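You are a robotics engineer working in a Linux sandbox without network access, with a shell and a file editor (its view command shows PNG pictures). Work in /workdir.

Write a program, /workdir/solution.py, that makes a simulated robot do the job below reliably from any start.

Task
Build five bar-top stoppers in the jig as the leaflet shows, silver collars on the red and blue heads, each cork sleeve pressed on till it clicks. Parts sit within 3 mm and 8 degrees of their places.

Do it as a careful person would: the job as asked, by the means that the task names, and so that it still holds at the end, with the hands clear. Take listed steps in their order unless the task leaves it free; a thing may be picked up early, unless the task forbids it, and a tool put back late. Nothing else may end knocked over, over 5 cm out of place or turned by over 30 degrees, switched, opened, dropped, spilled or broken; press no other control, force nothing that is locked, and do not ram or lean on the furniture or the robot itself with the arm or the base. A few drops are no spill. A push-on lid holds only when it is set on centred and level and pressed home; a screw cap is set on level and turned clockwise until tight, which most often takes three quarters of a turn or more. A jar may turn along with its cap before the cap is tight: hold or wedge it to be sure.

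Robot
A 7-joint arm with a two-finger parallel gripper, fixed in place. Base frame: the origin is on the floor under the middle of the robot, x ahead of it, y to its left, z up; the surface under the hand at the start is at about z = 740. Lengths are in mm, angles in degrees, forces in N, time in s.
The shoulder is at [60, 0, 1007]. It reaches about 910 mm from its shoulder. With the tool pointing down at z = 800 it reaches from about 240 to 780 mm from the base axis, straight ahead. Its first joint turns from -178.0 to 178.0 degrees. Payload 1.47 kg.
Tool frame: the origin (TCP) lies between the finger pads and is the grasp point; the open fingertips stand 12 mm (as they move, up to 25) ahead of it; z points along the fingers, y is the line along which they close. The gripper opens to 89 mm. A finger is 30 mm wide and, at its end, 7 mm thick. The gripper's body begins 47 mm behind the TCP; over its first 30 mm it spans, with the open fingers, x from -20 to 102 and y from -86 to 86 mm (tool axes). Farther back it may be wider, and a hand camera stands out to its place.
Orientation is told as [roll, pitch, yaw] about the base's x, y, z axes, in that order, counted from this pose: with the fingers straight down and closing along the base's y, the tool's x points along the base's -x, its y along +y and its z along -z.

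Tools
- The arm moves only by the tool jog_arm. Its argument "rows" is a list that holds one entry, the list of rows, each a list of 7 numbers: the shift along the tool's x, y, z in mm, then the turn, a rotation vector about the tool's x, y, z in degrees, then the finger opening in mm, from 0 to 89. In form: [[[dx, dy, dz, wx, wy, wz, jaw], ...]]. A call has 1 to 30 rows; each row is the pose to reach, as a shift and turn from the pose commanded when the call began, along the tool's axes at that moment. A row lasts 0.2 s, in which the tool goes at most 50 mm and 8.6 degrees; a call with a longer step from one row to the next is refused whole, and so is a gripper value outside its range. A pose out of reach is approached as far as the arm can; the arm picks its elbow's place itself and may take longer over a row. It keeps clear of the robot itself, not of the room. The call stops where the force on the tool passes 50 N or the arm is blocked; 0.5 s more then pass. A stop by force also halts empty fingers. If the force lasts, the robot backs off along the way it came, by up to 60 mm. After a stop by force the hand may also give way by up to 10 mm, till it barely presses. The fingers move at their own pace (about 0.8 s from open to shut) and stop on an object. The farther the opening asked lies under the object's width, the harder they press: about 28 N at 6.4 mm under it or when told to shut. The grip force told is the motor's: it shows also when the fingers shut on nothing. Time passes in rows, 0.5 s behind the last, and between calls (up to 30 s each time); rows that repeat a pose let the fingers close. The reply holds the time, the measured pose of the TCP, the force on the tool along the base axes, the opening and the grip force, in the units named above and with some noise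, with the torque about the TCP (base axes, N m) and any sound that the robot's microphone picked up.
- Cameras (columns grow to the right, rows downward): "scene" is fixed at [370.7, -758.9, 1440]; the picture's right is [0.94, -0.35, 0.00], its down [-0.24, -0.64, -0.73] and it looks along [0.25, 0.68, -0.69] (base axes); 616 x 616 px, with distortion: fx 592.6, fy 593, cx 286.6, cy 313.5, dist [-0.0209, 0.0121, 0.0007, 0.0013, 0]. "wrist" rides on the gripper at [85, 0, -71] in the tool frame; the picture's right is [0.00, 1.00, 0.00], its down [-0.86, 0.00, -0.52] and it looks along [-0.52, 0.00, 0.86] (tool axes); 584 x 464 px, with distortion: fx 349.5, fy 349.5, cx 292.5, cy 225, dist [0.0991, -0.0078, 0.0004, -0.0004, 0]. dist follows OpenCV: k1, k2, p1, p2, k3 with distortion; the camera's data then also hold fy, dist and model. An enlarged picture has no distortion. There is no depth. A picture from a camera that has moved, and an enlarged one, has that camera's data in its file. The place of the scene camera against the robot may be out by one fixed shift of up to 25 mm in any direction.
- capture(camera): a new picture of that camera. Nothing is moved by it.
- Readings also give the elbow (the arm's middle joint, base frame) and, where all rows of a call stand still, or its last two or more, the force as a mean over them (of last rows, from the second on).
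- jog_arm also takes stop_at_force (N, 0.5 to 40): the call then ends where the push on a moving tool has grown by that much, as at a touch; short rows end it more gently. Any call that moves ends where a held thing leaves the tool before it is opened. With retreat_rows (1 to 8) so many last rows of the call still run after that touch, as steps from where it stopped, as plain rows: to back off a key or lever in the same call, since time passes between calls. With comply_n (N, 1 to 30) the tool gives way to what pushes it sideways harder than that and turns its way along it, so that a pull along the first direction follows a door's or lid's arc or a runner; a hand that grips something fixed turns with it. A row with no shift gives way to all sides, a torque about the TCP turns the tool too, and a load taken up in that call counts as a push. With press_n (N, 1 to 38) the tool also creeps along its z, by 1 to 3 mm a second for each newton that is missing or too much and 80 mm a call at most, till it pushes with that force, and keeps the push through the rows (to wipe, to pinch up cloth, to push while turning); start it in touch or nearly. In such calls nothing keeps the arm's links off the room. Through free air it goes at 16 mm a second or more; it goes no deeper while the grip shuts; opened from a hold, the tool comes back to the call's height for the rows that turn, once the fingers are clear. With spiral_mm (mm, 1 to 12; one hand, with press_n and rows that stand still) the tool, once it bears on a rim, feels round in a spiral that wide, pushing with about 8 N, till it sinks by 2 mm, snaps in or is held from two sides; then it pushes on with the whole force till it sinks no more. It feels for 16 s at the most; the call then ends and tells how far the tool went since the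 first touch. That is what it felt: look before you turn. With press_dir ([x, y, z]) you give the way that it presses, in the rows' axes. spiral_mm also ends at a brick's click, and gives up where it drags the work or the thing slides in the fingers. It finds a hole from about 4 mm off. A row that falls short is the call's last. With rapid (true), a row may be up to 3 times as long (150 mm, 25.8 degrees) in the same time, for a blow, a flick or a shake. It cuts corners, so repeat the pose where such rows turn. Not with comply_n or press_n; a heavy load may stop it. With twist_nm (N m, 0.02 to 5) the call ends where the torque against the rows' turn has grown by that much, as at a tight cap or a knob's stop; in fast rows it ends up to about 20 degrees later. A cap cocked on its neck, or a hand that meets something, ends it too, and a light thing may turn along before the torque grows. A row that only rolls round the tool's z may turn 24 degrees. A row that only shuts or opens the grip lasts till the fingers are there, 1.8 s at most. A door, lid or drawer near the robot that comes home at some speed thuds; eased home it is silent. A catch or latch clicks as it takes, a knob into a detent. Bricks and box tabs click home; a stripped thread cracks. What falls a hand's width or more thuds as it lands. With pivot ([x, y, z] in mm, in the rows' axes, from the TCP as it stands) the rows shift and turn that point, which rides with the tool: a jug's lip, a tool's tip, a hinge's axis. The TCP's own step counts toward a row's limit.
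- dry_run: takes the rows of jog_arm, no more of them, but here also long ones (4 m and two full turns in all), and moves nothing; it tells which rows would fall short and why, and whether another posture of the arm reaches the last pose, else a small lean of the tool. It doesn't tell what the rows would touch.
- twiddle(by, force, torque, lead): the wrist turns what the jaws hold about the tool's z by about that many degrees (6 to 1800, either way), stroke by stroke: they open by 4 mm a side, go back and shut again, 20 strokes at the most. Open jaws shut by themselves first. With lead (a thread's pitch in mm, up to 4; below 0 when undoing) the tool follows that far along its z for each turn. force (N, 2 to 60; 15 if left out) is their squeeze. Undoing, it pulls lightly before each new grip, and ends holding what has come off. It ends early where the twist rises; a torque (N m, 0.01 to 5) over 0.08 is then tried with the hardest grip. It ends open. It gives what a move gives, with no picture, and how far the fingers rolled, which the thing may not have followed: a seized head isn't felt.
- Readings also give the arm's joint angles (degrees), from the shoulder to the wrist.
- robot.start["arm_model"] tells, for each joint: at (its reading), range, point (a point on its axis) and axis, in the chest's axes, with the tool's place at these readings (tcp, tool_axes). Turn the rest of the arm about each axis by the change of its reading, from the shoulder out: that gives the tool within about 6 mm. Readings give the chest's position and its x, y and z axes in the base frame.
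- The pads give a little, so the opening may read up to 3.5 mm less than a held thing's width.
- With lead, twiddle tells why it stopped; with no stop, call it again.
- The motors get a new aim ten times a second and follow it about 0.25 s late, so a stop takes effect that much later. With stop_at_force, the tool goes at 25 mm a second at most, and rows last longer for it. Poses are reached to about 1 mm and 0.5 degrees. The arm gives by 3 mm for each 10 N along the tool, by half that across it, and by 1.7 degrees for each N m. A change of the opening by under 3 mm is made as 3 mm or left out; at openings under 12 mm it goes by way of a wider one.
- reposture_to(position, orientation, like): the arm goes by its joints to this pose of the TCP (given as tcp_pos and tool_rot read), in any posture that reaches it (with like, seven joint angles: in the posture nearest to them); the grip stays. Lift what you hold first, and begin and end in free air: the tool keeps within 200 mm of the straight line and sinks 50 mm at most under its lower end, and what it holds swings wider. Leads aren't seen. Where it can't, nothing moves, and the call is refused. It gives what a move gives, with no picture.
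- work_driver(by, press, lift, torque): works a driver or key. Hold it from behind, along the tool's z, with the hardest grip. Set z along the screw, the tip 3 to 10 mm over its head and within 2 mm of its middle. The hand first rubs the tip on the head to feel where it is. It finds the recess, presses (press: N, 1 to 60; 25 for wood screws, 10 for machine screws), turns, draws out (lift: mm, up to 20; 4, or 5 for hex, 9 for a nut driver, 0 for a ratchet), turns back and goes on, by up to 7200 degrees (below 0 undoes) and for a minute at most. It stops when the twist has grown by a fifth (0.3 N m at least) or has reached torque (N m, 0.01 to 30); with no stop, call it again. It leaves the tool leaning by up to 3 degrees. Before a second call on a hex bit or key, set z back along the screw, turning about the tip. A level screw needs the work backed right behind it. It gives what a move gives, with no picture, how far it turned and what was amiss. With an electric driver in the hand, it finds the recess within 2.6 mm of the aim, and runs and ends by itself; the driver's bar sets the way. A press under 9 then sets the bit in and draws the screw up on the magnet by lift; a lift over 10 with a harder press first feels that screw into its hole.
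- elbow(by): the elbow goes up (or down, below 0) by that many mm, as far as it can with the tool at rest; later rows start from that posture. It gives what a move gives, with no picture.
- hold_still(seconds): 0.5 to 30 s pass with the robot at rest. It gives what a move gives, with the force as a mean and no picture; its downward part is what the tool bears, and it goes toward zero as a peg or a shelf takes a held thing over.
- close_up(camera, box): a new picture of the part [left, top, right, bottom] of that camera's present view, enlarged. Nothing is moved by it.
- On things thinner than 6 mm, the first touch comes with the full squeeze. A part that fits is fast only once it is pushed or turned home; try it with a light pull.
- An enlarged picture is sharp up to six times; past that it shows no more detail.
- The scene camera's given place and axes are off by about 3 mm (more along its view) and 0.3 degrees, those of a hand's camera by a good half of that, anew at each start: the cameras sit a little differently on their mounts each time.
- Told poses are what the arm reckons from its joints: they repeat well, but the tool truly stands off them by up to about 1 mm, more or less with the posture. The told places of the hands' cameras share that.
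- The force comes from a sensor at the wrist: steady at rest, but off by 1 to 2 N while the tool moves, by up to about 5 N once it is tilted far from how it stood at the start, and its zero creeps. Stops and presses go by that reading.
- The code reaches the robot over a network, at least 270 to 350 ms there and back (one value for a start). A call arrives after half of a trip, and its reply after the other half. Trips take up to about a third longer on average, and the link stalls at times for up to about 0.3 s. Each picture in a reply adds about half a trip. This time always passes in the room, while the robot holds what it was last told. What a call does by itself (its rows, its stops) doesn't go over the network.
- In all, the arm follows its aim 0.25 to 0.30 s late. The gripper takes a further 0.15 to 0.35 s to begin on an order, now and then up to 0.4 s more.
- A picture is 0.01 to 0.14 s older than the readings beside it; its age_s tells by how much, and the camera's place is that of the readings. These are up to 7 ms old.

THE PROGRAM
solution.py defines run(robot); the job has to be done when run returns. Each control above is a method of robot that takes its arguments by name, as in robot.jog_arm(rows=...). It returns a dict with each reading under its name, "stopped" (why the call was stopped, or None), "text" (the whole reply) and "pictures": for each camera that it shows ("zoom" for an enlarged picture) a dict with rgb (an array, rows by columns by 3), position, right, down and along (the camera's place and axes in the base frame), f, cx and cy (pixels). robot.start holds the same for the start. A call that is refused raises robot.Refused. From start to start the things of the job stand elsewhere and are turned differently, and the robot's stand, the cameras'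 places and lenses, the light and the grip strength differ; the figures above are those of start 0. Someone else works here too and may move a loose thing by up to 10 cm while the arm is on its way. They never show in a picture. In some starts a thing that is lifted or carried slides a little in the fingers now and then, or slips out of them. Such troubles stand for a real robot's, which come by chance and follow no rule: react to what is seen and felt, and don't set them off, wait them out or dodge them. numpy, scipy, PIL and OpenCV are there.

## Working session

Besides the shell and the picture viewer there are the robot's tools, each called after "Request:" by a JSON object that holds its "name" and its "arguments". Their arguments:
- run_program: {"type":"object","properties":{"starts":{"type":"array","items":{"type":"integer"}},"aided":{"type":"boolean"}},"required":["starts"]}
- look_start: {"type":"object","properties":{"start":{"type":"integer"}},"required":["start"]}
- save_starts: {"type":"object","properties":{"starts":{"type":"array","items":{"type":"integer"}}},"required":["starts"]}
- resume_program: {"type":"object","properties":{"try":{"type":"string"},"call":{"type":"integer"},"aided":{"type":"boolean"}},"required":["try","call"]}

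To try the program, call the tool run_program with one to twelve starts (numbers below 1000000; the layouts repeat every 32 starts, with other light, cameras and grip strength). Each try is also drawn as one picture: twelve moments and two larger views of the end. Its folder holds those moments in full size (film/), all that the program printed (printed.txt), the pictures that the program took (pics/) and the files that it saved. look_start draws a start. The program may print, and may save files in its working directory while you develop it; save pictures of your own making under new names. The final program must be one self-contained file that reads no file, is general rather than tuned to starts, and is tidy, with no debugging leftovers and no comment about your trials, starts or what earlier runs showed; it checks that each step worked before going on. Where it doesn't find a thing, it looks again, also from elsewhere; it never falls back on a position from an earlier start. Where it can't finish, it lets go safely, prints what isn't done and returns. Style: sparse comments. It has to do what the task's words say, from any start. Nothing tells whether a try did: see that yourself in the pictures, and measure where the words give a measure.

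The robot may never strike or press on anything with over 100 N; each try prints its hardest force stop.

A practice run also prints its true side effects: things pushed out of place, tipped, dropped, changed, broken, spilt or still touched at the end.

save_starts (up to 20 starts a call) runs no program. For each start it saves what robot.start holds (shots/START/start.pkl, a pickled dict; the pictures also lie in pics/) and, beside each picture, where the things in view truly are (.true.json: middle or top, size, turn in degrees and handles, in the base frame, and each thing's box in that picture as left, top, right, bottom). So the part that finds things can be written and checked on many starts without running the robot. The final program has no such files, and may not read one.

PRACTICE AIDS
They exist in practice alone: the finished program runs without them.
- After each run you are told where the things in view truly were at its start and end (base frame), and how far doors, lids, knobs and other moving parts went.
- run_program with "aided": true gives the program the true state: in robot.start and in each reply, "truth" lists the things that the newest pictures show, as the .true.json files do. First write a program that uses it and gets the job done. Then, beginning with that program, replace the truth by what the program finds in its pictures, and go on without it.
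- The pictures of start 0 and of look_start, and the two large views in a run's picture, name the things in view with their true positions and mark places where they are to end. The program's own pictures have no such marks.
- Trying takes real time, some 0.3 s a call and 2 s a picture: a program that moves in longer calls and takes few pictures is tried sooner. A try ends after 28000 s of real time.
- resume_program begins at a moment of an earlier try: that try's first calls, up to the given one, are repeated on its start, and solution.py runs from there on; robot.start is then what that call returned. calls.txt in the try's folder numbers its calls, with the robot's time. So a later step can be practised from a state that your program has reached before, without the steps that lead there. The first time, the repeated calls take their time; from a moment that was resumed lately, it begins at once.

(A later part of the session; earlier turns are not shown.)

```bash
        target = nest.stack[0] if nest.stack else nest.ring
        view = arm.zoom([self.held.placed(arm.pos, arm.rot).middle, target.middle], 34)
        self.follow_slide(view)
        others = [self.held.placed(*view.hand[:2])] + nest.stack[1:] + [nest.ring] * bool(nest.stack)
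        seen = view.match(target, 3, freedom(np.diag([2, 2, 0.3])), others)
        goal = nest.seat(self.held.kind).pos
        if seen.support > 0.55 and flat(seen.pos - target.pos) < 2.5 and view.share_shown(seen, others) > 0.4:
            goal[:2] = seen.pos[:2]
        return goal

    def seat_pose(self, nest, goal):
        """The hand's pose with the held part upright and its foot at the goal, or None."""
        bench, plans = self.bench, []
        points = bench.obstacles()
        points = points[flat(points - nest.pos) > 23]
        for turned in range(-90, 91, 15):
            rot = attitude(bearing(bench.back) + turned, self.upright_tilt)
            tcp = goal - rot @ self.held.pos
            if -15 < self.upright_tilt < 45 and reachable(tcp, rot) and reachable(tcp + 60 * UP, rot):
                plans.append((abs(turned) / 30 + bench.crowding(tcp, rot, WIDTH[self.held.kind] + 9, points), tcp, rot))
        return min(plans, key=lambda plan: plan[0])[1:] if plans else None

    def insert(self, nest):
        """Brings the held part down to its seat; returns whether it got there."""
        arm, bench, kind = self.arm, self.bench, self.held.kind
        goal = nest.seat(kind).pos
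        for ahead, aside in ((0, 0), (0, 0), (-2, 0), (2, 0), (0, -2), (0, 2)):
            if not (pose := self.seat_pose(nest, goal)):
                return False
            self.cruise(pose[0] + UP * (bench.table + CRUISE - goal[2]), pose[1])
            goal = self.sight(nest)
            if not (pose := self.seat_pose(nest, goal + ahead * bench.back + aside * bench.along)):
                return False
            tcp, rot = pose
            arm.go(tcp + UP * (ENTRY[kind] - SEAT[kind] + 7), rot, step=15)
            idle = arm.force[2]
            arm.feel(tcp - 2 * UP, 4, step=2)
            if arm.pos[2] - tcp[2] > SLACK[kind] or kind == 'head' and self.slid:
                arm.press(idle + 8, spiral_mm=2.5)
                arm.ease(idle)
            if arm.pos[2] - tcp[2] < SLACK[kind] + 1:
                if kind == 'sleeve':
                    self.press_home(idle, tcp[2] - 4)
                return True
        return False

    def press_home(self, idle, floor):
        """Presses harder and harder till the sleeve clicks or the hand has sunk to that floor."""
        arm = self.arm
        for force in (8, 15, 22, 30, 38):
            if not arm.clicked and arm.pos[2] > floor:
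                arm.press(idle + force, comply_n=2)
        arm.ease(idle)

    def push_top(self, sleeve):
        """Presses on the sleeve's top with the shut fingertips."""
        arm = self.arm
        tcp, rot = self.over(sleeve.pos, bearing(self.bench.back))
        self.cruise(tcp, rot, 0)
        tcp[2] = sleeve.span[1] + lowest(rot, 0)
        idle = arm.force[2]
        if not arm.feel(tcp - 3 * UP, 4, step=2):
            self.press_home(idle, tcp[2] - 4)

    # The job

    def advance(self, nest):
        """One try at the nest's next step."""
        arm, step = self.arm, nest.step
        arm.clicked = False
        if step == 'click':
            self.push_top(nest.stack[2])
        elif not self.grasp(*self.locate(step, nest.needs(step), nest.pos)):
            return
        elif self.insert(nest):
            self.let_go()
        else:
            self.put_down()
            return
        nest.clicked = arm.clicked
        self.last_place = nest.pos * (step != 'click')
        self.inspect(nest)
        self.astray = nest.step == step

    def inspect_all(self):
        self.last_place = np.zeros(3)
        for nest in self.bench.nests:
            self.inspect(nest)

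    def build(self):
        """Works through the steps in order, always at a nest that lags, and looks the row over at the end."""
        nests, tries = self.bench.nests, Counter()

        def waiting():
            return [nest for nest in nests if nest.step and tries[nest, nest.step] < 10]

        while waiting():
            nest = min(waiting(), key=lambda n: -1 if n.step == 'click' else len(n.stack))
            step = nest.step
            tries[nest, step] += 3 if step == 'click' else 1
            try:
                self.release()
                self.advance(nest)
            except Lost:
                self.held, self.astray = None, True
                self.inspect_all()
            except Stuck as trouble:
                print(f'The {step} of the {nest.colour} stopper: {trouble}.')
                tries[nest, step] += 3
            if not waiting():
                self.release()
                self.inspect_all()

    def release(self):
        if self.held:
            self.put_down()

    def withdraw(self):
        """Ends with an empty hand, well above the work."""
        arm, bench = self.arm, self.bench
        with suppress(Lost, Stuck):
            self.release()
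        if self.held and arm.width:
            arm.width = None
            arm.feel(arm.aim - UP * (arm.aim[2] - bench.table), 3)
            self.let_go()
        self.held = None
        self.rise(CRUISE + 20)
        inward = max(bench.behind(arm.aim) + 100, 0) * bench.back
        arm.go(np.r_[(arm.aim - inward)[:2], max(arm.aim[2], bench.table + 240)], jaw=OPEN)


def run(robot):
    job = Job(robot)
    try:
        job.set_up()
        job.build()
    except (Stuck, Lost, robot.Refused) as trouble:
        print(f'Stopped: {trouble}.')
    job.withdraw()
    left = [f'{nest.colour} stopper: {nest.step}' for nest in job.bench.nests if nest.step]
    if left or not job.bench.nests:
        print('Not done:', '; '.join(left) or 'all five stoppers')
    else:
        print('All five stoppers are built, and each sleeve clicked.')
EOF
python3 - <<'EOF'
s=open('/workdir/src/p3_job.py').read()
s=s.replace("CRUISE = 80.\n","# Arcs to look down from: bearings either side of the jig, and the distance from the shoulder.\nSWEEPS = (((44, 22, 0, -22, -44), 555.), ((66, 33, 11, -11, -33, -66), 450.), ((55, 33, 11, -11, -33, -55), 600.))\nCRUISE = 80.\n")
s=s.replace("def survey(self, offsets=(44, 22, 0, -22, -44), radius=555.):","def survey(self, offsets, radius):")
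s=s.replace('''    def inspect(self, nest):
        """Sets the nest's record by what stands in it now."""
        bench, before = self.bench, len(nest.stack)''','''    def inspect(self, nest, expected):
        """Sets the nest's record by what stands in it; looks twice if that is less than expected."""
        bench = self.bench''').replace("range(min(before, 2), -1, -1)","range(min(len(nest.stack), 2), -1, -1)").replace("len(stack) >= before + self.placed_at(nest)","len(stack) >= expected")
s=s.replace('''    def placed_at(self, nest):
        return flat(self.last_place - nest.pos) < 5

''','').replace('''        self.last_place = nest.pos * (step != 'click')
        self.inspect(nest)
''','''        self.inspect(nest, min(len(nest.stack) + 1, 3))
''').replace('''        self.last_place = np.zeros(3)
        for nest in self.bench.nests:
            self.inspect(nest)''','''        for nest in self.bench.nests:
            self.inspect(nest, len(nest.stack))''')
open('/workdir/src/p3_job.py','w').write(s)
s=open('/workdir/src/p1_vision.py').read()
s=s.replace("from dataclasses import","from collections import Counter\nfrom contextlib import suppress\nfrom dataclasses import")
s=s.replace('''    def share_shown(self, part):
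        return self.model(part)[3].sum() / self.model(part, masked=False)[3].sum()''','''    def share_shown(self, part, others=()):
        return self.model(part, others)[3].sum() / self.model(part, masked=False)[3].sum()''')
open('/workdir/src/p1_vision.py','w').write(s)
s=open('/workdir/src/p2_arm.py').read()
a=s.index('    def can_reach'); b=s.index('    def set_jaw'); s=s[:a]+s[b:]
open('/workdir/src/p2_arm.py','w').write(s)
s=open('/workdir/src/dev.py').read()
a=s.index("for _n in"); b=s.index("_run = run")
s=s[:a]+'''for _n in 'set_up locate search plan_grasp grasp sight fit_held inspect insert push_top put_down plan_put_down'.split(): _trace(_n)
_match = View.match
def _m(self, part, *a, **k):
    r = _match(self, part, *a, **k)
    if part.kind != 'nest' and sys._getframe(1).f_code.co_name in ('grasp', 'sight', 'inspect'): _LOG.write(f"    match@{_N[0]} {_show(r)} d{r.pos - part.pos}\\n")
    return r
View.match = _m
'''+s[b:]
s=s.replace("grey {self.grey} nests {_show(self.nests)}\\nloose {_show(self.loose)}","grey {self.bench.grey} table {self.bench.table:.2f} nests {_show(self.bench.nests)}\\nloose {_show(self.bench.loose)}")
s=s.replace("        if name == 'set_up'","        if name == 'search': _LOG.write(f\"found {_show([p for p in self.bench.loose if p.kind == a[0]])}\\n\")\n        if name == 'inspect': _LOG.write(f\"stack {a[0].colour} {len(a[0].stack)} of {a[1]} {a[0].clicked}\\n\")\n        if name == 'set_up'")
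open('/workdir/src/dev.py','w').write(s)
s=open('/workdir/anom.py').read()
s=s.replace("re.match('grasp|insert|check', l)","re.match('grasp|insert', l)").replace("'push_top|put_down|stand_up|lay'","'push_top|put_down|search'")
s=s.replace("        prev = l","        elif l.startswith('stack') and l.split()[2] != l.split()[4]: out.append(f'@{call} {l}')\n        prev = l")
open('/workdir/anom.py','w').write(s)
EOF
./build.sh src/dev.py && python3 -m pyflakes solution.py 2>/dev/null | head; wc -l solution.py
```

```text
1329 solution.py
```

```bash
cd /workdir && ls && cat build.sh && wc -l src/*.py && cat src/p1_vision.py
```

```text
anom.py
ba.py
build.sh
dims.py
e.py
geo.py
lib0.py
mont.py
o.png
pics
runs
shots
solution.py
src
src_v1
start0
t_b.py
t_col.py
t_rel.py
t_scan.py
tmp
tools.py
tr.sh
#!/bin/bash
cd /workdir; cat src/p1_vision.py src/p2_arm.py src/p3_job.py "$@" > solution.py; python3 -c "import solution"
   60 src/dev.py
    9 src/exp.py
  401 src/p1_vision.py
  121 src/p2_arm.py
  747 src/p3_job.py
 1338 total
"""Builds five bar-top stoppers in the jig: heads first, then collars, then cork sleeves."""
from collections import Counter
from contextlib import suppress
from dataclasses import dataclass, replace
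from functools import cached_property

import cv2
import numpy as np
from scipy.optimize import least_squares, linear_sum_assignment
from scipy.spatial.transform import Rotation

UP = np.array([0., 0., 1.])
SHOULDER = np.array([60., 0., 1007.])
TOOL_DOWN = np.diag([-1., 1., -1.])
BINS = 12


def unit(v):
    return v / np.maximum(np.linalg.norm(v, axis=-1, keepdims=True), 1e-9)


def turn(vector):
    return Rotation.from_rotvec(vector, degrees=True).as_matrix()


def heading(degrees):
    return np.array([np.cos(np.radians(degrees)), np.sin(np.radians(degrees)), 0.])


def bearing(v):
    return np.degrees(np.arctan2(v[1], v[0]))


def wrap(degrees):
    return (degrees + 180) % 360 - 180


def flat(v):
    return np.linalg.norm(np.asarray(v)[..., :2], axis=-1)


def angle(a, b):
    return np.degrees(np.arccos(np.clip(a @ b, -1, 1)))


class Shape:
    """A turned part, given by its closed (radius, height) profile."""

    def __init__(self, *profile):
        self.profile = np.array(profile, float)
        self.side = np.roll(self.profile, -1, 0) - self.profile
        self.normal = unit(self.side[:, ::-1] * [1, -1])
        self.radius, self.height = self.profile.max(0)
        solid = np.zeros((600, 240), np.uint8)
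        cv2.fillPoly(solid, [np.round((self.profile + [0, 1]) * 160).astype(np.int32)], 1, shift=4)
        self.solid = cv2.erode(solid, np.ones((3, 3), np.uint8)).astype(bool)

    def hides(self, points, eye):
        q = points[:, None] + unit(eye - points)[:, None] * np.arange(0.8, 50, 0.8)[:, None]
        rows = np.clip(np.round(q[..., 2] * 10 + 10), 0, 599).astype(int)
        cols = np.clip(np.round(np.hypot(q[..., 0], q[..., 1]) * 10), 0, 239).astype(int)
        return self.solid[rows, cols].any(1)

    def facing(self, i, r, z, a, eye):
        return self.normal[i, 0] * (eye[0] * np.cos(a) + eye[1] * np.sin(a) - r) + self.normal[i, 1] * (eye[2] - z) > 0

    def edges(self, eye, gap):
        """Visible edge points, their tangents, and which of them are outline rather than crease."""
        rows = []
        for i, (r, z) in enumerate(self.profile):
            if r > 0:
                a = np.linspace(0, 2 * np.pi, max(8, int(2 * np.pi * r / gap)), endpoint=False)
                before, after = self.facing(i - 1, r, z, a, eye), self.facing(i, r, z, a, eye)
                c, s, o = np.cos(a), np.sin(a), np.zeros_like(a)
                rows.append(np.stack([r * c, r * s, o + z, -s, c, o, before ^ after], 1)[before | after])
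            count = int(np.linalg.norm(self.side[i]) / gap)
            if self.normal[i, 0] > 0.1 and count:
                graze = (r - self.normal[i, 1] * (eye[2] - z) / self.normal[i, 0]) / max(flat(eye), 1e-6)
                if abs(graze) < 1:
                    rr, zz = (self.profile[i] + np.outer((np.arange(count) + 0.5) / count, self.side[i])).T
                    dr, dz = np.outer(unit(self.side[i]), np.ones(count))
                    for a in np.arctan2(eye[1], eye[0]) + np.arccos(graze) * np.array([-1, 1]):
                        c, s = np.cos(a), np.sin(a)
                        rows.append(np.stack([rr * c, rr * s, zz, dr * c, dr * s, dz, np.ones(count)], 1))
        rows = np.concatenate(rows)
        rows = rows[~self.hides(rows[:, :3], eye)]
        return rows[:, :3], rows[:, 3:6], rows[:, 6] > 0

    def skin(self, eye):
        """Points on the broad faces that are well turned to the eye."""
        a = np.linspace(0, 2 * np.pi, 24, endpoint=False)
        rows = []
        for i in np.flatnonzero((np.linalg.norm(self.side, axis=1) > 2.5) & (self.normal[:, 0] > -0.1)):
            for t in (0.3, 0.5, 0.7):
                r, z = self.profile[i] + t * self.side[i]
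                nr, nz = self.normal[i]
                points = np.stack([r * np.cos(a), r * np.sin(a), z + 0 * a], 1)
                normals = np.stack([nr * np.cos(a), nr * np.sin(a), nz + 0 * a], 1)
                rows.append(points[(normals * unit(eye - points)).sum(1) > 0.5])
        points = np.concatenate(rows)
        return points[~self.hides(points, eye)]


SHAPES = {
    'nest': Shape((16.45, 0), (21.5, 0), (21.5, 5.6), (21.1, 6), (18, 6), (16.45, 4.5)),
    'head': Shape((0, 0), (15.2, 0), (16, 0.8), (16, 17.2), (15.2, 18), (4.5, 18), (4.5, 42.5), (3, 44), (0, 44)),
    'collar': Shape((5.8, 0), (12.6, 0), (13, 0.4), (13, 7.6), (12.6, 8), (5.8, 8), (4.8, 7), (4.8, 1)),
    'sleeve': Shape((5.8, 0), (10, 0), (10, 22), (8.1, 25), (0, 25), (0, 20), (4.8, 20), (4.8, 1)),
}


@dataclass(eq=False)
class Part:
    """pos is the middle of the part's foot, axis points to its top."""
    kind: str
    pos: np.ndarray
    axis: np.ndarray = None
    colour: str = None
    support: float = 0.

    def __post_init__(self):
        self.pos = np.array(self.pos, float)
        self.axis = UP if self.axis is None else unit(np.array(self.axis, float))

    @property
    def shape(self):
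        return SHAPES[self.kind]

    @property
    def middle(self):
        return self.pos + self.axis * self.shape.height / 2

    @property
    def span(self):
        """The heights of its lowest and highest point."""
        r, h = self.shape.profile.T
        z, spread = self.pos[2] + h * self.axis[2], r * flat(self.axis)
        return (z - spread).min(), (z + spread).max()

    @property
    def upright(self):
        return self.axis[2] > 0.999

    @property
    def frame(self):
        x = unit(np.cross([0, 1, 0] if abs(self.axis[1]) < 0.9 else [1, 0, 0], self.axis))
        return np.stack([x, np.cross(self.axis, x), self.axis], 1)

    def moved(self, shift, rotation=np.eye(3)):
        """The part turned about its middle and shifted."""
        axis = rotation @ self.axis
        return replace(self, pos=self.middle + shift - axis * self.shape.height / 2, axis=axis)

    def pointed(self, axis):
        return replace(self, pos=self.middle - axis * self.shape.height / 2, axis=axis)

    def resting(self, floor):
        return self.moved(UP * (floor - self.span[0]))

    def within(self, origin, rot):
        """The part as told in that frame; placed undoes it."""
        return replace(self, pos=(self.pos - origin) @ rot, axis=self.axis @ rot)

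    def placed(self, origin, rot):
        return replace(self, pos=origin + rot @ self.pos, axis=rot @ self.axis)

    def hides(self, points, eye):
        frame = self.frame
        return self.shape.hides((points - self.pos) @ frame, (eye - self.pos) @ frame)


def tip_length(opening):
    return np.interp(opening, [0, 15, 25, 35, 45, 60, 75, 89], [24.4, 25, 24.8, 24.4, 23.4, 20.7, 17, 12.1])


def hand_boxes(opening):
    """Fingers, links and body as (low corner, high corner) in the tool frame."""
    tip, y = tip_length(opening), opening / 2
    half = [([-15.5, y, tip - 52], [15.5, y + 7.5, tip]),
            ([-9, y, tip - 60], [9, y + 14, tip - 14]),
            ([-16, y, -47], [16, y + 24, tip - 40])]
    other = [([low[0], -high[1], low[2]], [high[0], -low[1], high[2]]) for low, high in half]
    return np.array(half + other + [([-22, -86, -80], [22, 86, -47])], float)


class View:
    """A picture with its camera. mount corrects the camera's told place: (shift, turn) in its own axes."""

    def __init__(self, picture, mount=np.zeros(6), hand=None):
        self.picture, self.mount, self.hand = picture, mount, hand
        self.rgb = np.asarray(picture['rgb'], np.float32)[..., :3]
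        self.size = np.array(self.rgb.shape[1::-1])
        told = np.array([picture['right'], picture['down'], picture['along']], float)
        self.eye = np.array(picture['position'], float) + mount[:3] @ told
        self.axes = turn(mount[3:]).T @ told
        self.f = np.array([picture['f'], picture.get('fy', picture['f'])], float)
        self.centre = np.array([picture['cx'], picture['cy']], float)
        self.dist = np.array(picture.get('dist', np.zeros(5)), float)
        self.smooth = cv2.GaussianBlur(self.rgb, (0, 0), 0.8)
        self.smaller = {}

    def shrunk(self, k):
        k = round(k * 20) / 20
        if k > 0.8:
            return self
        if k not in self.smaller:
            size = np.round(self.size * max(k, 0.1)).astype(int)
            (fx, fy), (cx, cy) = self.f * size / self.size, (self.centre + 0.5) * size / self.size - 0.5
            rgb = cv2.resize(self.rgb, tuple(size), interpolation=cv2.INTER_AREA)
            picture = {**self.picture, 'rgb': rgb, 'f': fx, 'fy': fy, 'cx': cx, 'cy': cy}
            self.smaller[k] = View(picture, self.mount, self.hand)
        return self.smaller[k]

    def distort(self, q):
        k1, k2, p1, p2, k3 = self.dist
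        x, y = q[..., 0], q[..., 1]
        r = np.minimum(x * x + y * y, 3)
        gain = 1 + r * (k1 + r * (k2 + r * k3))
        return np.stack([x * gain + 2 * p1 * x * y + p2 * (r + 2 * x * x),
                         y * gain + 2 * p2 * x * y + p1 * (r + 2 * y * y)], -1)

    def project(self, points):
        q = (points - self.eye) @ self.axes.T
        return self.distort(q[..., :2] / np.maximum(q[..., 2:], 1)) * self.f + self.centre

    def ray(self, pixel):
        seen = (np.asarray(pixel, float) - self.centre) / self.f
        q = seen
        for _ in range(8):
            q = q + seen - self.distort(q)
        return unit(np.append(q, 1) @ self.axes)

    def meet(self, pixel, point, normal=UP):
        ray = self.ray(pixel)
        return self.eye + ray * ((point - self.eye) @ normal) / (ray @ normal)

    def scale(self, point):
        """Pixels per mm at that point."""
        return self.f[0] / max((point - self.eye) @ self.axes[2], 1)

    def sample(self, pixels):
        pixels = np.atleast_2d(pixels).astype(np.float32)
        grid = pixels if pixels.ndim == 3 else pixels[None]
        values = cv2.remap(self.smooth, grid[..., 0], grid[..., 1], cv2.INTER_LINEAR, borderMode=cv2.BORDER_REPLICATE)
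        return values if pixels.ndim == 3 else values[0]

    def shows(self, points):
        """Which points lie in the picture and not behind the fingers."""
        pixels = self.project(points)
        seen = ((pixels > 2) & (pixels < self.size - 3)).all(1)
        if self.hand is not None:
            tcp, rot, opening = self.hand
            eye = (self.eye - tcp) @ rot
            way = (points - tcp) @ rot - eye
            cuts = (hand_boxes(opening)[:, :, None] - eye) / np.where(np.abs(way) < 1e-6, 1e-6, way)
            enter, leave = cuts.min(1).max(-1), cuts.max(1).min(-1)
            seen &= ~((enter < leave) & (enter > 0) & (enter < 0.98)).any(0)
        return seen

    @cached_property
    def slopes(self):
        """Relative colour gradient along each of BINS directions."""
        level = cv2.GaussianBlur(self.rgb.mean(2), (0, 0), 2) + 20
        gx, gy = (cv2.Sobel(self.smooth, cv2.CV_32F, *order, scale=1 / 8) for order in ((1, 0), (0, 1)))
        return np.array([np.linalg.norm(gx * np.float32(np.cos(a)) + gy * np.float32(np.sin(a)), axis=2) / level
                         for a in np.arange(BINS) * np.pi / BINS])

    @cached_property
    def responses(self):
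        """For each direction, how surely an edge of that normal lies at each pixel (0 to 1)."""
        steepest = self.slopes.max(0) + 1e-6
        sure = steepest ** 2 / (steepest ** 2 + 0.04 ** 2)
        ridge = np.minimum(1.15 * steepest / cv2.dilate(steepest, np.ones((3, 3), np.uint8)), 1)
        return (self.slopes / steepest) ** 6 * (sure * ridge)

    def edgy(self, points):
        """At which of the points the picture shows an edge."""
        u, v = np.clip(np.round(self.project(points)), 0, self.size - 1).astype(int).T
        return self.slopes[:, v, u].max(0) > 0.035

    def model(self, part, others=(), masked=True):
        """The part's edge points, their pixels and normals, and the outline flags."""
        frame = part.frame
        gap = max(1.2, 2.5 / self.scale(part.middle))
        points, tangents, outline = part.shape.edges((self.eye - part.pos) @ frame, gap)
        points, tangents = points @ frame.T + part.pos, tangents @ frame.T
        keep = self.shows(points) if masked else np.ones(len(points), bool)
        for other in others:
            keep &= ~other.hides(points, self.eye)
        points, tangents = points[keep], tangents[keep]
        pixels = self.project(points)
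        normals = unit(self.project(points + 0.1 * tangents) - pixels)[:, ::-1] * [-1, 1]
        return points, pixels, normals, outline[keep]

    def shift_scores(self, part, reach, others=(), masked=True):
        """How well the part's edges match at each pixel shift up to reach."""
        _, pixels, normals, outline = self.model(part, others, masked)
        scores = np.zeros((2 * reach + 1, 2 * reach + 1), np.float32)
        weights = np.where(outline, 1, 0.25)
        bins = np.round(np.arctan2(normals[:, 1], normals[:, 0]) / np.pi * BINS).astype(int) % BINS
        width, height = self.size.tolist()
        for (u, v), k, weight in zip((np.round(pixels).astype(int) - reach).tolist(), bins, weights.tolist()):
            u0, v0, u1, v1 = max(u, 0), max(v, 0), min(u + 2 * reach + 1, width), min(v + 2 * reach + 1, height)
            if u0 < u1 and v0 < v1:
                scores[v0 - v:v1 - v, u0 - u:u1 - u] += weight * self.responses[k, v0:v1, u0:u1]
        return scores / max(weights.sum(), 1)

    def nearest_edges(self, pixels, normals, span):
        """Offset along each normal of the likeliest edge within span pixels, and its strength (0 to 1)."""
        steps = np.arange(-int(2 * span) - 4, int(2 * span) + 5) / 2
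        values = self.sample(pixels[:, None] + normals[:, None] * steps[:, None])
        slope = np.linalg.norm(values[:, 2:] - values[:, :-2], axis=2)
        left, mid, right = slope[:, :-2], slope[:, 1:-1], slope[:, 2:]
        relative = mid / (values[:, 2:-2].mean(2) + 20)
        strength = relative ** 2 / (relative ** 2 + 0.04 ** 2) * ((mid >= left) & (mid > right))
        liking = strength * relative ** 0.3 * np.exp(-(steps[2:-2] / span) ** 2)
        at = np.arange(len(pixels)), liking.argmax(1)
        finer = 0.25 * (left - right)[at] / np.minimum((left - 2 * mid + right)[at], -1e-6)
        return steps[2:-2][at[1]] + np.clip(finer, -0.5, 0.5), strength[at]

    def fit(self, part, freedom, others=(), spans=(1.5, 1.2, 0.9, 0.6, 0.45, 0.35)):
        """Pulls the part onto the picture's edges. freedom has one row (shift, turn) for each way it may move."""
        total = np.zeros(len(freedom))
        scale = self.scale(part.middle)
        for span in spans:
            points, pixels, normals, outline = self.model(part, others)
            if len(points) < 12:
                return replace(part, support=0.)
            offsets, strength = self.nearest_edges(pixels, normals, max(span * scale, 1.5))
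            moves = freedom[:, None, :3] + np.cross(np.radians(freedom[:, None, 3:]), points - part.middle)
            jacobian = ((self.project(points + 0.01 * moves) - pixels) * normals).sum(2).T * 100
            noise = max(0.25 * span * scale, 0.4)
            step = np.zeros(len(freedom))
            for _ in range(5):
                weights = strength * np.where(outline, 1, 0.5) / (noise ** 2 + (offsets - jacobian @ step) ** 2) / 4
                step = np.linalg.solve(jacobian.T * weights @ jacobian + np.eye(len(step)),
                                       jacobian.T @ (weights * offsets) - total)
            total += step
            part = part.moved(step @ freedom[:, :3], turn(step @ freedom[:, 3:]))
        return replace(part, support=self.support(part, others))

    def support(self, part, others=()):
        """The share of the part's outline that the picture bears out."""
        points, pixels, normals, outline = self.model(part, others)
        if outline.sum() < 8:
            return 0.
        leeway = max(0.45 * self.scale(part.middle), 0.9)
        offsets, strength = self.nearest_edges(pixels[outline], normals[outline], 1.5 * leeway)
        return float(np.mean(strength * np.exp(-0.5 * (offsets / leeway) ** 2)))

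    def share_shown(self, part, others=()):
        return self.model(part, others)[3].sum() / self.model(part, masked=False)[3].sum()

    def colours(self, part, others=()):
        frame = part.frame
        points = part.shape.skin((self.eye - part.pos) @ frame) @ frame.T + part.pos
        keep = self.shows(points)
        for other in others:
            keep &= ~other.hides(points, self.eye)
        return self.sample(self.project(points[keep])) if keep.any() else np.zeros((1, 3))

    def match(self, part, reach, free, others=()):
        """Fits the part near where it is thought to be, within reach mm."""
        small = self.shrunk(2 / self.scale(part.middle))
        pixels = int(reach * small.scale(part.middle)) + 1
        scores = small.shift_scores(part, pixels, others)
        shift = np.array(np.unravel_index(scores.argmax(), scores.shape)[::-1]) - pixels
        place = small.meet(small.project(part.middle) + shift, part.middle)
        return self.fit(part.moved(place - part.middle), free, others)

    def scan(self, poses, least=0.45, wanted=None, tile=56):
        """Finds parts all over the picture, or where wanted likes its colours. A pose gives kind, axis and height."""
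        small = self.shrunk(1.1 * (self.eye[2] - poses[0].middle[2]) / self.f[0])
        mask = np.ones(small.size[::-1], bool) if wanted is None else wanted(small.smooth)
        found = []
        for v in range(tile // 2, small.size[1] + tile // 2, tile):
            for u in range(tile // 2, small.size[0] + tile // 2, tile):
                if small.ray((u, v))[2] > -0.45 or mask[v - tile // 2:v + tile // 2, u - tile // 2:u + tile // 2].sum() < 25:
                    continue
                for pose in poses:
                    part = pose.moved(small.meet((u, v), pose.middle) - pose.middle)
                    scores = small.shift_scores(part, tile // 2, masked=False)
                    peaks = (scores > least) & (scores == cv2.dilate(scores, np.ones((9, 9), np.uint8)))
                    for row, col in np.argwhere(peaks):
                        place = small.meet((u + col - tile // 2, v + row - tile // 2), pose.middle)
                        found.append(replace(pose.moved(place - pose.middle), support=scores[row, col]))
        return found


def freedom(shifts=(), turns=()):
    """Rows for View.fit: likely shifts (mm) and turns (degrees)."""
    return np.array([[*s, 0, 0, 0] for s in shifts] + [[0, 0, 0, *t] for t in turns], float)


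def strongest(parts, apart, askew=180):
    """Of parts that lie near each other and point alike, only the best supported."""
    kept = []
    for part in sorted(parts, key=lambda p: -p.support):
        if all(flat(part.middle - other.middle) > apart or angle(part.axis, other.axis) > askew for other in kept):
            kept.append(part)
    return kept
```

```bash
cd /workdir && cat src/p2_arm.py && cat src/dev.py src/exp.py && cat tr.sh anom.py
```

```text
def attitude(yaw, tilt=0.):
    """The hand with its camera toward yaw, the fingertips swung by tilt toward the camera's side."""
    return turn([0, 0, yaw + 180]) @ turn([0, tilt, 0]) @ TOOL_DOWN


def azimuth(point):
    return bearing(point - SHOULDER)


def facing(rot):
    """The yaw of that attitude."""
    return bearing(np.cross(UP, rot[:, 1]))


def reachable(tcp, rot):
    arm = tcp - 247 * rot[:, 2] - SHOULDER
    along = arm @ rot[:, 2]
    stretch = np.hypot(np.linalg.norm(arm - along * rot[:, 2]) - 76, along)
    return 270 < stretch < 638


class Lost(Exception):
    """The held part has left the fingers."""


class Arm:
    def __init__(self, robot):
        self.robot = robot
        self.mount, self.width, self.clicked = np.zeros(6), None, False
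        self.read(robot.start)
        self.aim, self.aim_rot, self.jaw = self.pos, self.rot, 89.
        self.start_view, self.start_pose = View(robot.start['pictures']['wrist']), (self.pos, self.rot)

    def read(self, reply):
        self.pos = np.array(reply['tcp_pos'], float)
        self.rot = Rotation.from_euler('xyz', reply['tool_rot'], degrees=True).as_matrix() @ TOOL_DOWN
        self.opening, self.force = reply['opening'], np.array(reply['force'], float)
        self.clicked |= any(sound in str(reply.get('heard')) for sound in ('click', 'snap'))
        self.stopped = reply['stopped']

    def row(self, pos, rot):
        rotation = Rotation.from_matrix(self.aim_rot.T @ rot).as_rotvec(degrees=True)
        return [*((pos - self.aim) @ self.aim_rot).tolist(), *rotation.tolist(), float(self.jaw)]

    def go(self, pos=None, rot=None, jaw=None, step=36., rest=1, **options):
        """A straight move. Returns whether it ran to its end; raises Lost if the held part is gone."""
        pos = self.aim if pos is None else np.array(pos, float)
        rot = self.aim_rot if rot is None else rot
        self.jaw = self.jaw if jaw is None else jaw
        start, start_rot = self.aim, self.aim_rot
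        rotation = Rotation.from_matrix(rot @ start_rot.T).as_rotvec(degrees=True)
        count = int(np.ceil(max(np.linalg.norm(pos - start) / step, np.linalg.norm(rotation) / 7.5, 1)))
        shares = np.ones(count) if options or count < 2 else np.r_[0.4, np.ones(count - 1), 0.4]
        shares = np.r_[np.cumsum(shares) / shares.sum(), np.ones(rest)]
        for first in range(0, len(shares), 30):
            poses = [(start + s * (pos - start), turn(s * rotation) @ start_rot) for s in shares[first:first + 30]]
            self.read(self.robot.jog_arm(rows=[[self.row(*pose) for pose in poses]], **options))
            self.settle(*poses[-1])
            if self.width is not None and (self.opening < self.width - 4.5 or 'left the tool' in str(self.stopped)):
                self.width = None
                raise Lost
            if self.stopped:
                break
        return not self.stopped

    def settle(self, pos, rot):
        """Keeps the record of the commanded pose true to the readings."""
        slip = Rotation.from_matrix(self.rot @ rot.T).as_rotvec(degrees=True)
        share = 1 if self.stopped or np.linalg.norm(self.pos - pos) > 1.5 or np.linalg.norm(slip) > 0.8 else 0.4
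        self.aim, self.aim_rot = pos + share * (self.pos - pos), turn(share * slip) @ rot

    def feel(self, pos, force, step=4.):
        """A slow move that ends at a touch. Returns whether it got through untouched."""
        return self.go(pos, step=step, rest=1, stop_at_force=force)

    def press(self, force, **options):
        """Pushes straight down with that force."""
        self.go(rest=9, press_n=float(np.clip(force, 1, 38)), press_dir=(-UP @ self.aim_rot).tolist(), **options)

    def ease(self, idle):
        """Takes the load off step by step; idle is what the force reads in free air."""
        for force in (28, 21, 14, 8, 2, 2):
            if self.force[2] > max(idle + force, 1) + (4 if force > 2 else 1.5):
                self.press(idle + force, comply_n=1.5)

    def set_jaw(self, jaw):
        self.go(jaw=jaw, rest=2)

    def unwind(self, pos, rot):
        """Goes there in the posture with the elbow up and the wrist in the middle of its range."""
        orientation = Rotation.from_matrix(rot @ TOOL_DOWN).as_euler('xyz', degrees=True).tolist()
        try:
            self.read(self.robot.reposture_to(position=pos.tolist(), orientation=orientation,
                                              like=[float(azimuth(pos)), 0, 0, 105, 0, 55, 0]))
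            self.settle(pos, rot)
        except self.robot.Refused:
            self.go(pos, rot)

    def view(self, picture):
        told = np.array([picture['right'], picture['down'], picture['along']], float)
        pos, rot = self.start_pose
        now = told.T @ self.start_view.axes @ rot
        tcp = np.array(picture['position'], float) - now @ rot.T @ (self.start_view.eye - pos)
        return View(picture, self.mount, (tcp, now, self.opening))

    def look(self):
        return self.view(self.robot.capture(camera='wrist')['pictures']['wrist'])

    def zoom(self, points, radius):
        """An enlarged picture of everything within radius of the points."""
        pos, rot = self.start_pose
        points = pos + (np.array(points) - self.pos) @ self.rot @ rot.T
        pixels, size = self.start_view.project(points), self.start_view.size
        margins = radius * np.array([[self.start_view.scale(point)] for point in points])
        low, high = (pixels - margins).min(0), (pixels + margins).max(0)
        half = size / 2 * min(((high - low) / size).max(), 1)
        centre = np.clip((low + high) / 2, half, size - half)
        box = np.round(np.r_[centre - half, centre + half]).astype(int).tolist()
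        return self.view(self.robot.close_up(camera='wrist', box=box)['pictures']['zoom'])


# ---- development trace ----
import sys
np.set_printoptions(precision=2, suppress=True, linewidth=220)
_N = [0]; _P = [0]
class _Spy:
    def __init__(s, r): s._r = r; s.start = r.start; s.Refused = r.Refused
    def __getattr__(s, name):
        def call(**kw):
            r = getattr(s._r, name)(**kw); _N[0] += 1
            if 'tcp_pos' in r:
                extra = {k: v for k, v in kw.items() if k not in ('rows', 'position', 'orientation', 'like', 'press_dir')}
                known = ('stopped', 'text', 't', 'tcp_pos', 'tool_rot', 'force', 'wrist_torque', 'opening', 'grip_force', 'joint angles', 'elbow', "joints allow a turn about the tool's z of", 'chest position', 'chest axes', 'truth', 'pictures')
                _LOG.write(f"  [{_N[0]}] t{r['t']} {name[:4]} {extra or ''} p{r['tcp_pos']} r{r['tool_rot']} F{r['force']} o{r['opening']} g{r['grip_force']} j{np.round(r['joint angles']).astype(int).tolist()} {(r['stopped'] or '').replace('the force on the tool changed by as much as was asked', 'TOUCH').split('; the comm')[0][:150]} {({k: v for k, v in r.items() if k not in known and not k.startswith('stopped') and (k != 'mean force' or extra)}) or ''}\n")
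            else:
                near = ''
                if name == 'close_up' and r.get('truth'):
                    T = r['truth']['things'] if isinstance(r['truth'], dict) else r['truth']
                    T = [t for t in T if t['name'].split()[-1] in STEPS and 'centre' in t]
                    if T:
                        t = min(T, key=lambda t: np.linalg.norm(np.array(t['centre']) - _P[0] + [0, 0, 20]))
                        near = f"true {t['name'].split()[-1]} {t['centre']} tilt {t.get('tilt')}"
                _LOG.write(f"  [{_N[0]}] {name} {r['text'][:150] if name == 'dry_run' else near}\n")
            if 'tcp_pos' in r: _P[0] = np.array(r['tcp_pos'])
            return r
        return call
def _show(x):
    if isinstance(x, Part): return f"<{x.kind} {x.colour} {x.pos} ax{x.axis} s{x.support:.2f}>"
    if isinstance(x, Nest): return f"<nest {x.colour} {x.pos}>"
    if isinstance(x, View): return 'view'
    if isinstance(x, np.ndarray) and x.shape == (3, 3): return f"<yaw {bearing(np.cross(UP, x[:, 1])):.0f} tilt {np.degrees(np.arcsin(x[2, 0])):.1f}>"
    if isinstance(x, (tuple, list)): return '(' + ', '.join(map(_show, x)) + ')'
    return str(x).replace('\n', '')
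def _trace(name):
    f = getattr(Job, name, None)
    if f is None: return
    def g(self, *a, **k):
        try: r = f(self, *a, **k)
        except Exception as e:
            _LOG.write(f"{name} {_show(a)} !! {e!r}\n"); raise
        _LOG.write(f"{name} {_show(a)} -> {_show(r)}\n")
        if name in ('sight', 'grasp'): _LOG.write(f"held {_show(self.held)}\n")
        if name == 'search': _LOG.write(f"found {_show([p for p in self.bench.loose if p.kind == a[0]])}\n")
        if name == 'inspect': _LOG.write(f"stack {a[0].colour} {len(a[0].stack)} of {a[1]} {a[0].clicked}\n")
        if name == 'set_up': _LOG.write(f"mount {self.arm.mount} grey {self.bench.grey} table {self.bench.table:.2f} nests {_show(self.bench.nests)}\nloose {_show(self.bench.loose)}\n")
        return r
    setattr(Job, name, g)
for _n in 'set_up locate search plan_grasp grasp sight fit_held inspect insert push_top put_down plan_put_down'.split(): _trace(_n)
_match = View.match
def _m(self, part, *a, **k):
    r = _match(self, part, *a, **k)
    if part.kind != 'nest' and sys._getframe(1).f_code.co_name in ('grasp', 'sight', 'inspect'): _LOG.write(f"    match@{_N[0]} {_show(r)} d{r.pos - part.pos}\n")
    return r
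View.match = _m
_run = run
def run(robot):
    global _LOG
    _LOG = open('trace.txt', 'w', buffering=1)
    _run(_Spy(robot))


def resumed(robot, jaw):
    global _LOG
    _LOG = open('trace.txt', 'w', buffering=1)
    spy = _Spy(robot)
    spy.start = {**robot.hold_still(seconds=0.5), 'pictures': {'wrist': robot.capture(camera='wrist')['pictures']['wrist']}}
    arm = Arm(spy); arm.jaw = jaw
    return arm
#!/bin/bash
# usage: tr.sh runNumber [sed range]
f=runs/$1/trace.txt; sed -n "${2:-1,9999}p" $f | sed -e 's/ j\[[^]]*\]//' -e 's/stopped in row [0-9]*: the force on the tool changed.\{0,16\}/TOUCH/' -e 's/stop_at_force/saf/' -e "s/'//g" -e 's/, /,/g' -e 's/  */ /g' | cut -c1-${3:-230}
import sys, glob, re, numpy as np
def vec(s): return np.array([float(x) for x in s.split()])
for d in sorted(glob.glob(f'runs/{sys.argv[1]}*'), key=lambda d: int(d.split('start')[1])):
    L = open(d + '/trace.txt').read().split('\n'); out = []; call = 0; held = None; sights = 0; prev = ''
    for i, l in enumerate(L):
        m = re.match(r'  \[(\d+)\]', l)
        if m:
            call = m.group(1)
            st = re.search(r'stopped in row \d+: ([^{]*)', l)
            if st and not re.match('TOUCH|it sank|it snap', st.group(1)): out.append(f'@{call} STOP {st.group(1)[:70]}')
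            h = re.search(r"'heard': '([^']*)'", l)
            if h and h.group(1) != 'snap': out.append(f'@{call} heard {h.group(1)}')
        elif l.startswith('held <'):
            m = re.match(r'held <(\w+) \w+ \[(.*?)\] ax\[(.*?)\] s(\S+)>', l); p, a = vec(m.group(2)), vec(m.group(3))
            if prev.startswith('grasp'): sights = 0
            else:
                sights += 1
                if sights > 1: out.append(f'@{call} resight {m.group(1)}')
                if np.linalg.norm(p - held[0]) > 1 or np.linalg.norm(a - held[1]) > .04: out.append(f'@{call} slide {m.group(1)} {np.round(p - held[0], 1)} {np.degrees(np.arcsin(np.cross(held[1], a)[1])):.0f}deg')
            held = p, a
        elif l.startswith('fit_held') and float(re.search(r' s(\S+)>', l).group(1)) < 0.65: out.append(f'@{call} weak {l[19:32]} {l[-6:]}')
        elif '!!' in l or (re.match('grasp|insert', l) and re.search('-> (False|None)', l)) or re.match('push_top|put_down|search', l): out.append(f"@{call} {l.split()[0]} {re.sub(r'[<(]', '', ' '.join(l.split()[1:3]))} {l.split('!!' if '!!' in l else '->')[-1][:50]}")
        elif l.startswith('stack') and l.split()[2] != l.split()[4]: out.append(f'@{call} {l}')
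        prev = l
    T = '\n'.join(L); g = re.findall(r' g(\d\d\.\d)', T)
    print(d[5:], f"grip {np.median([float(x) for x in g]) if g else 0:.0f} spirals {T.count('spiral_mm')} snaps {T.count('snap')} repos {T.count(' repo ')} |", '; '.join(out), '|', open(d + '/printed.txt').read().strip()[:200])
```

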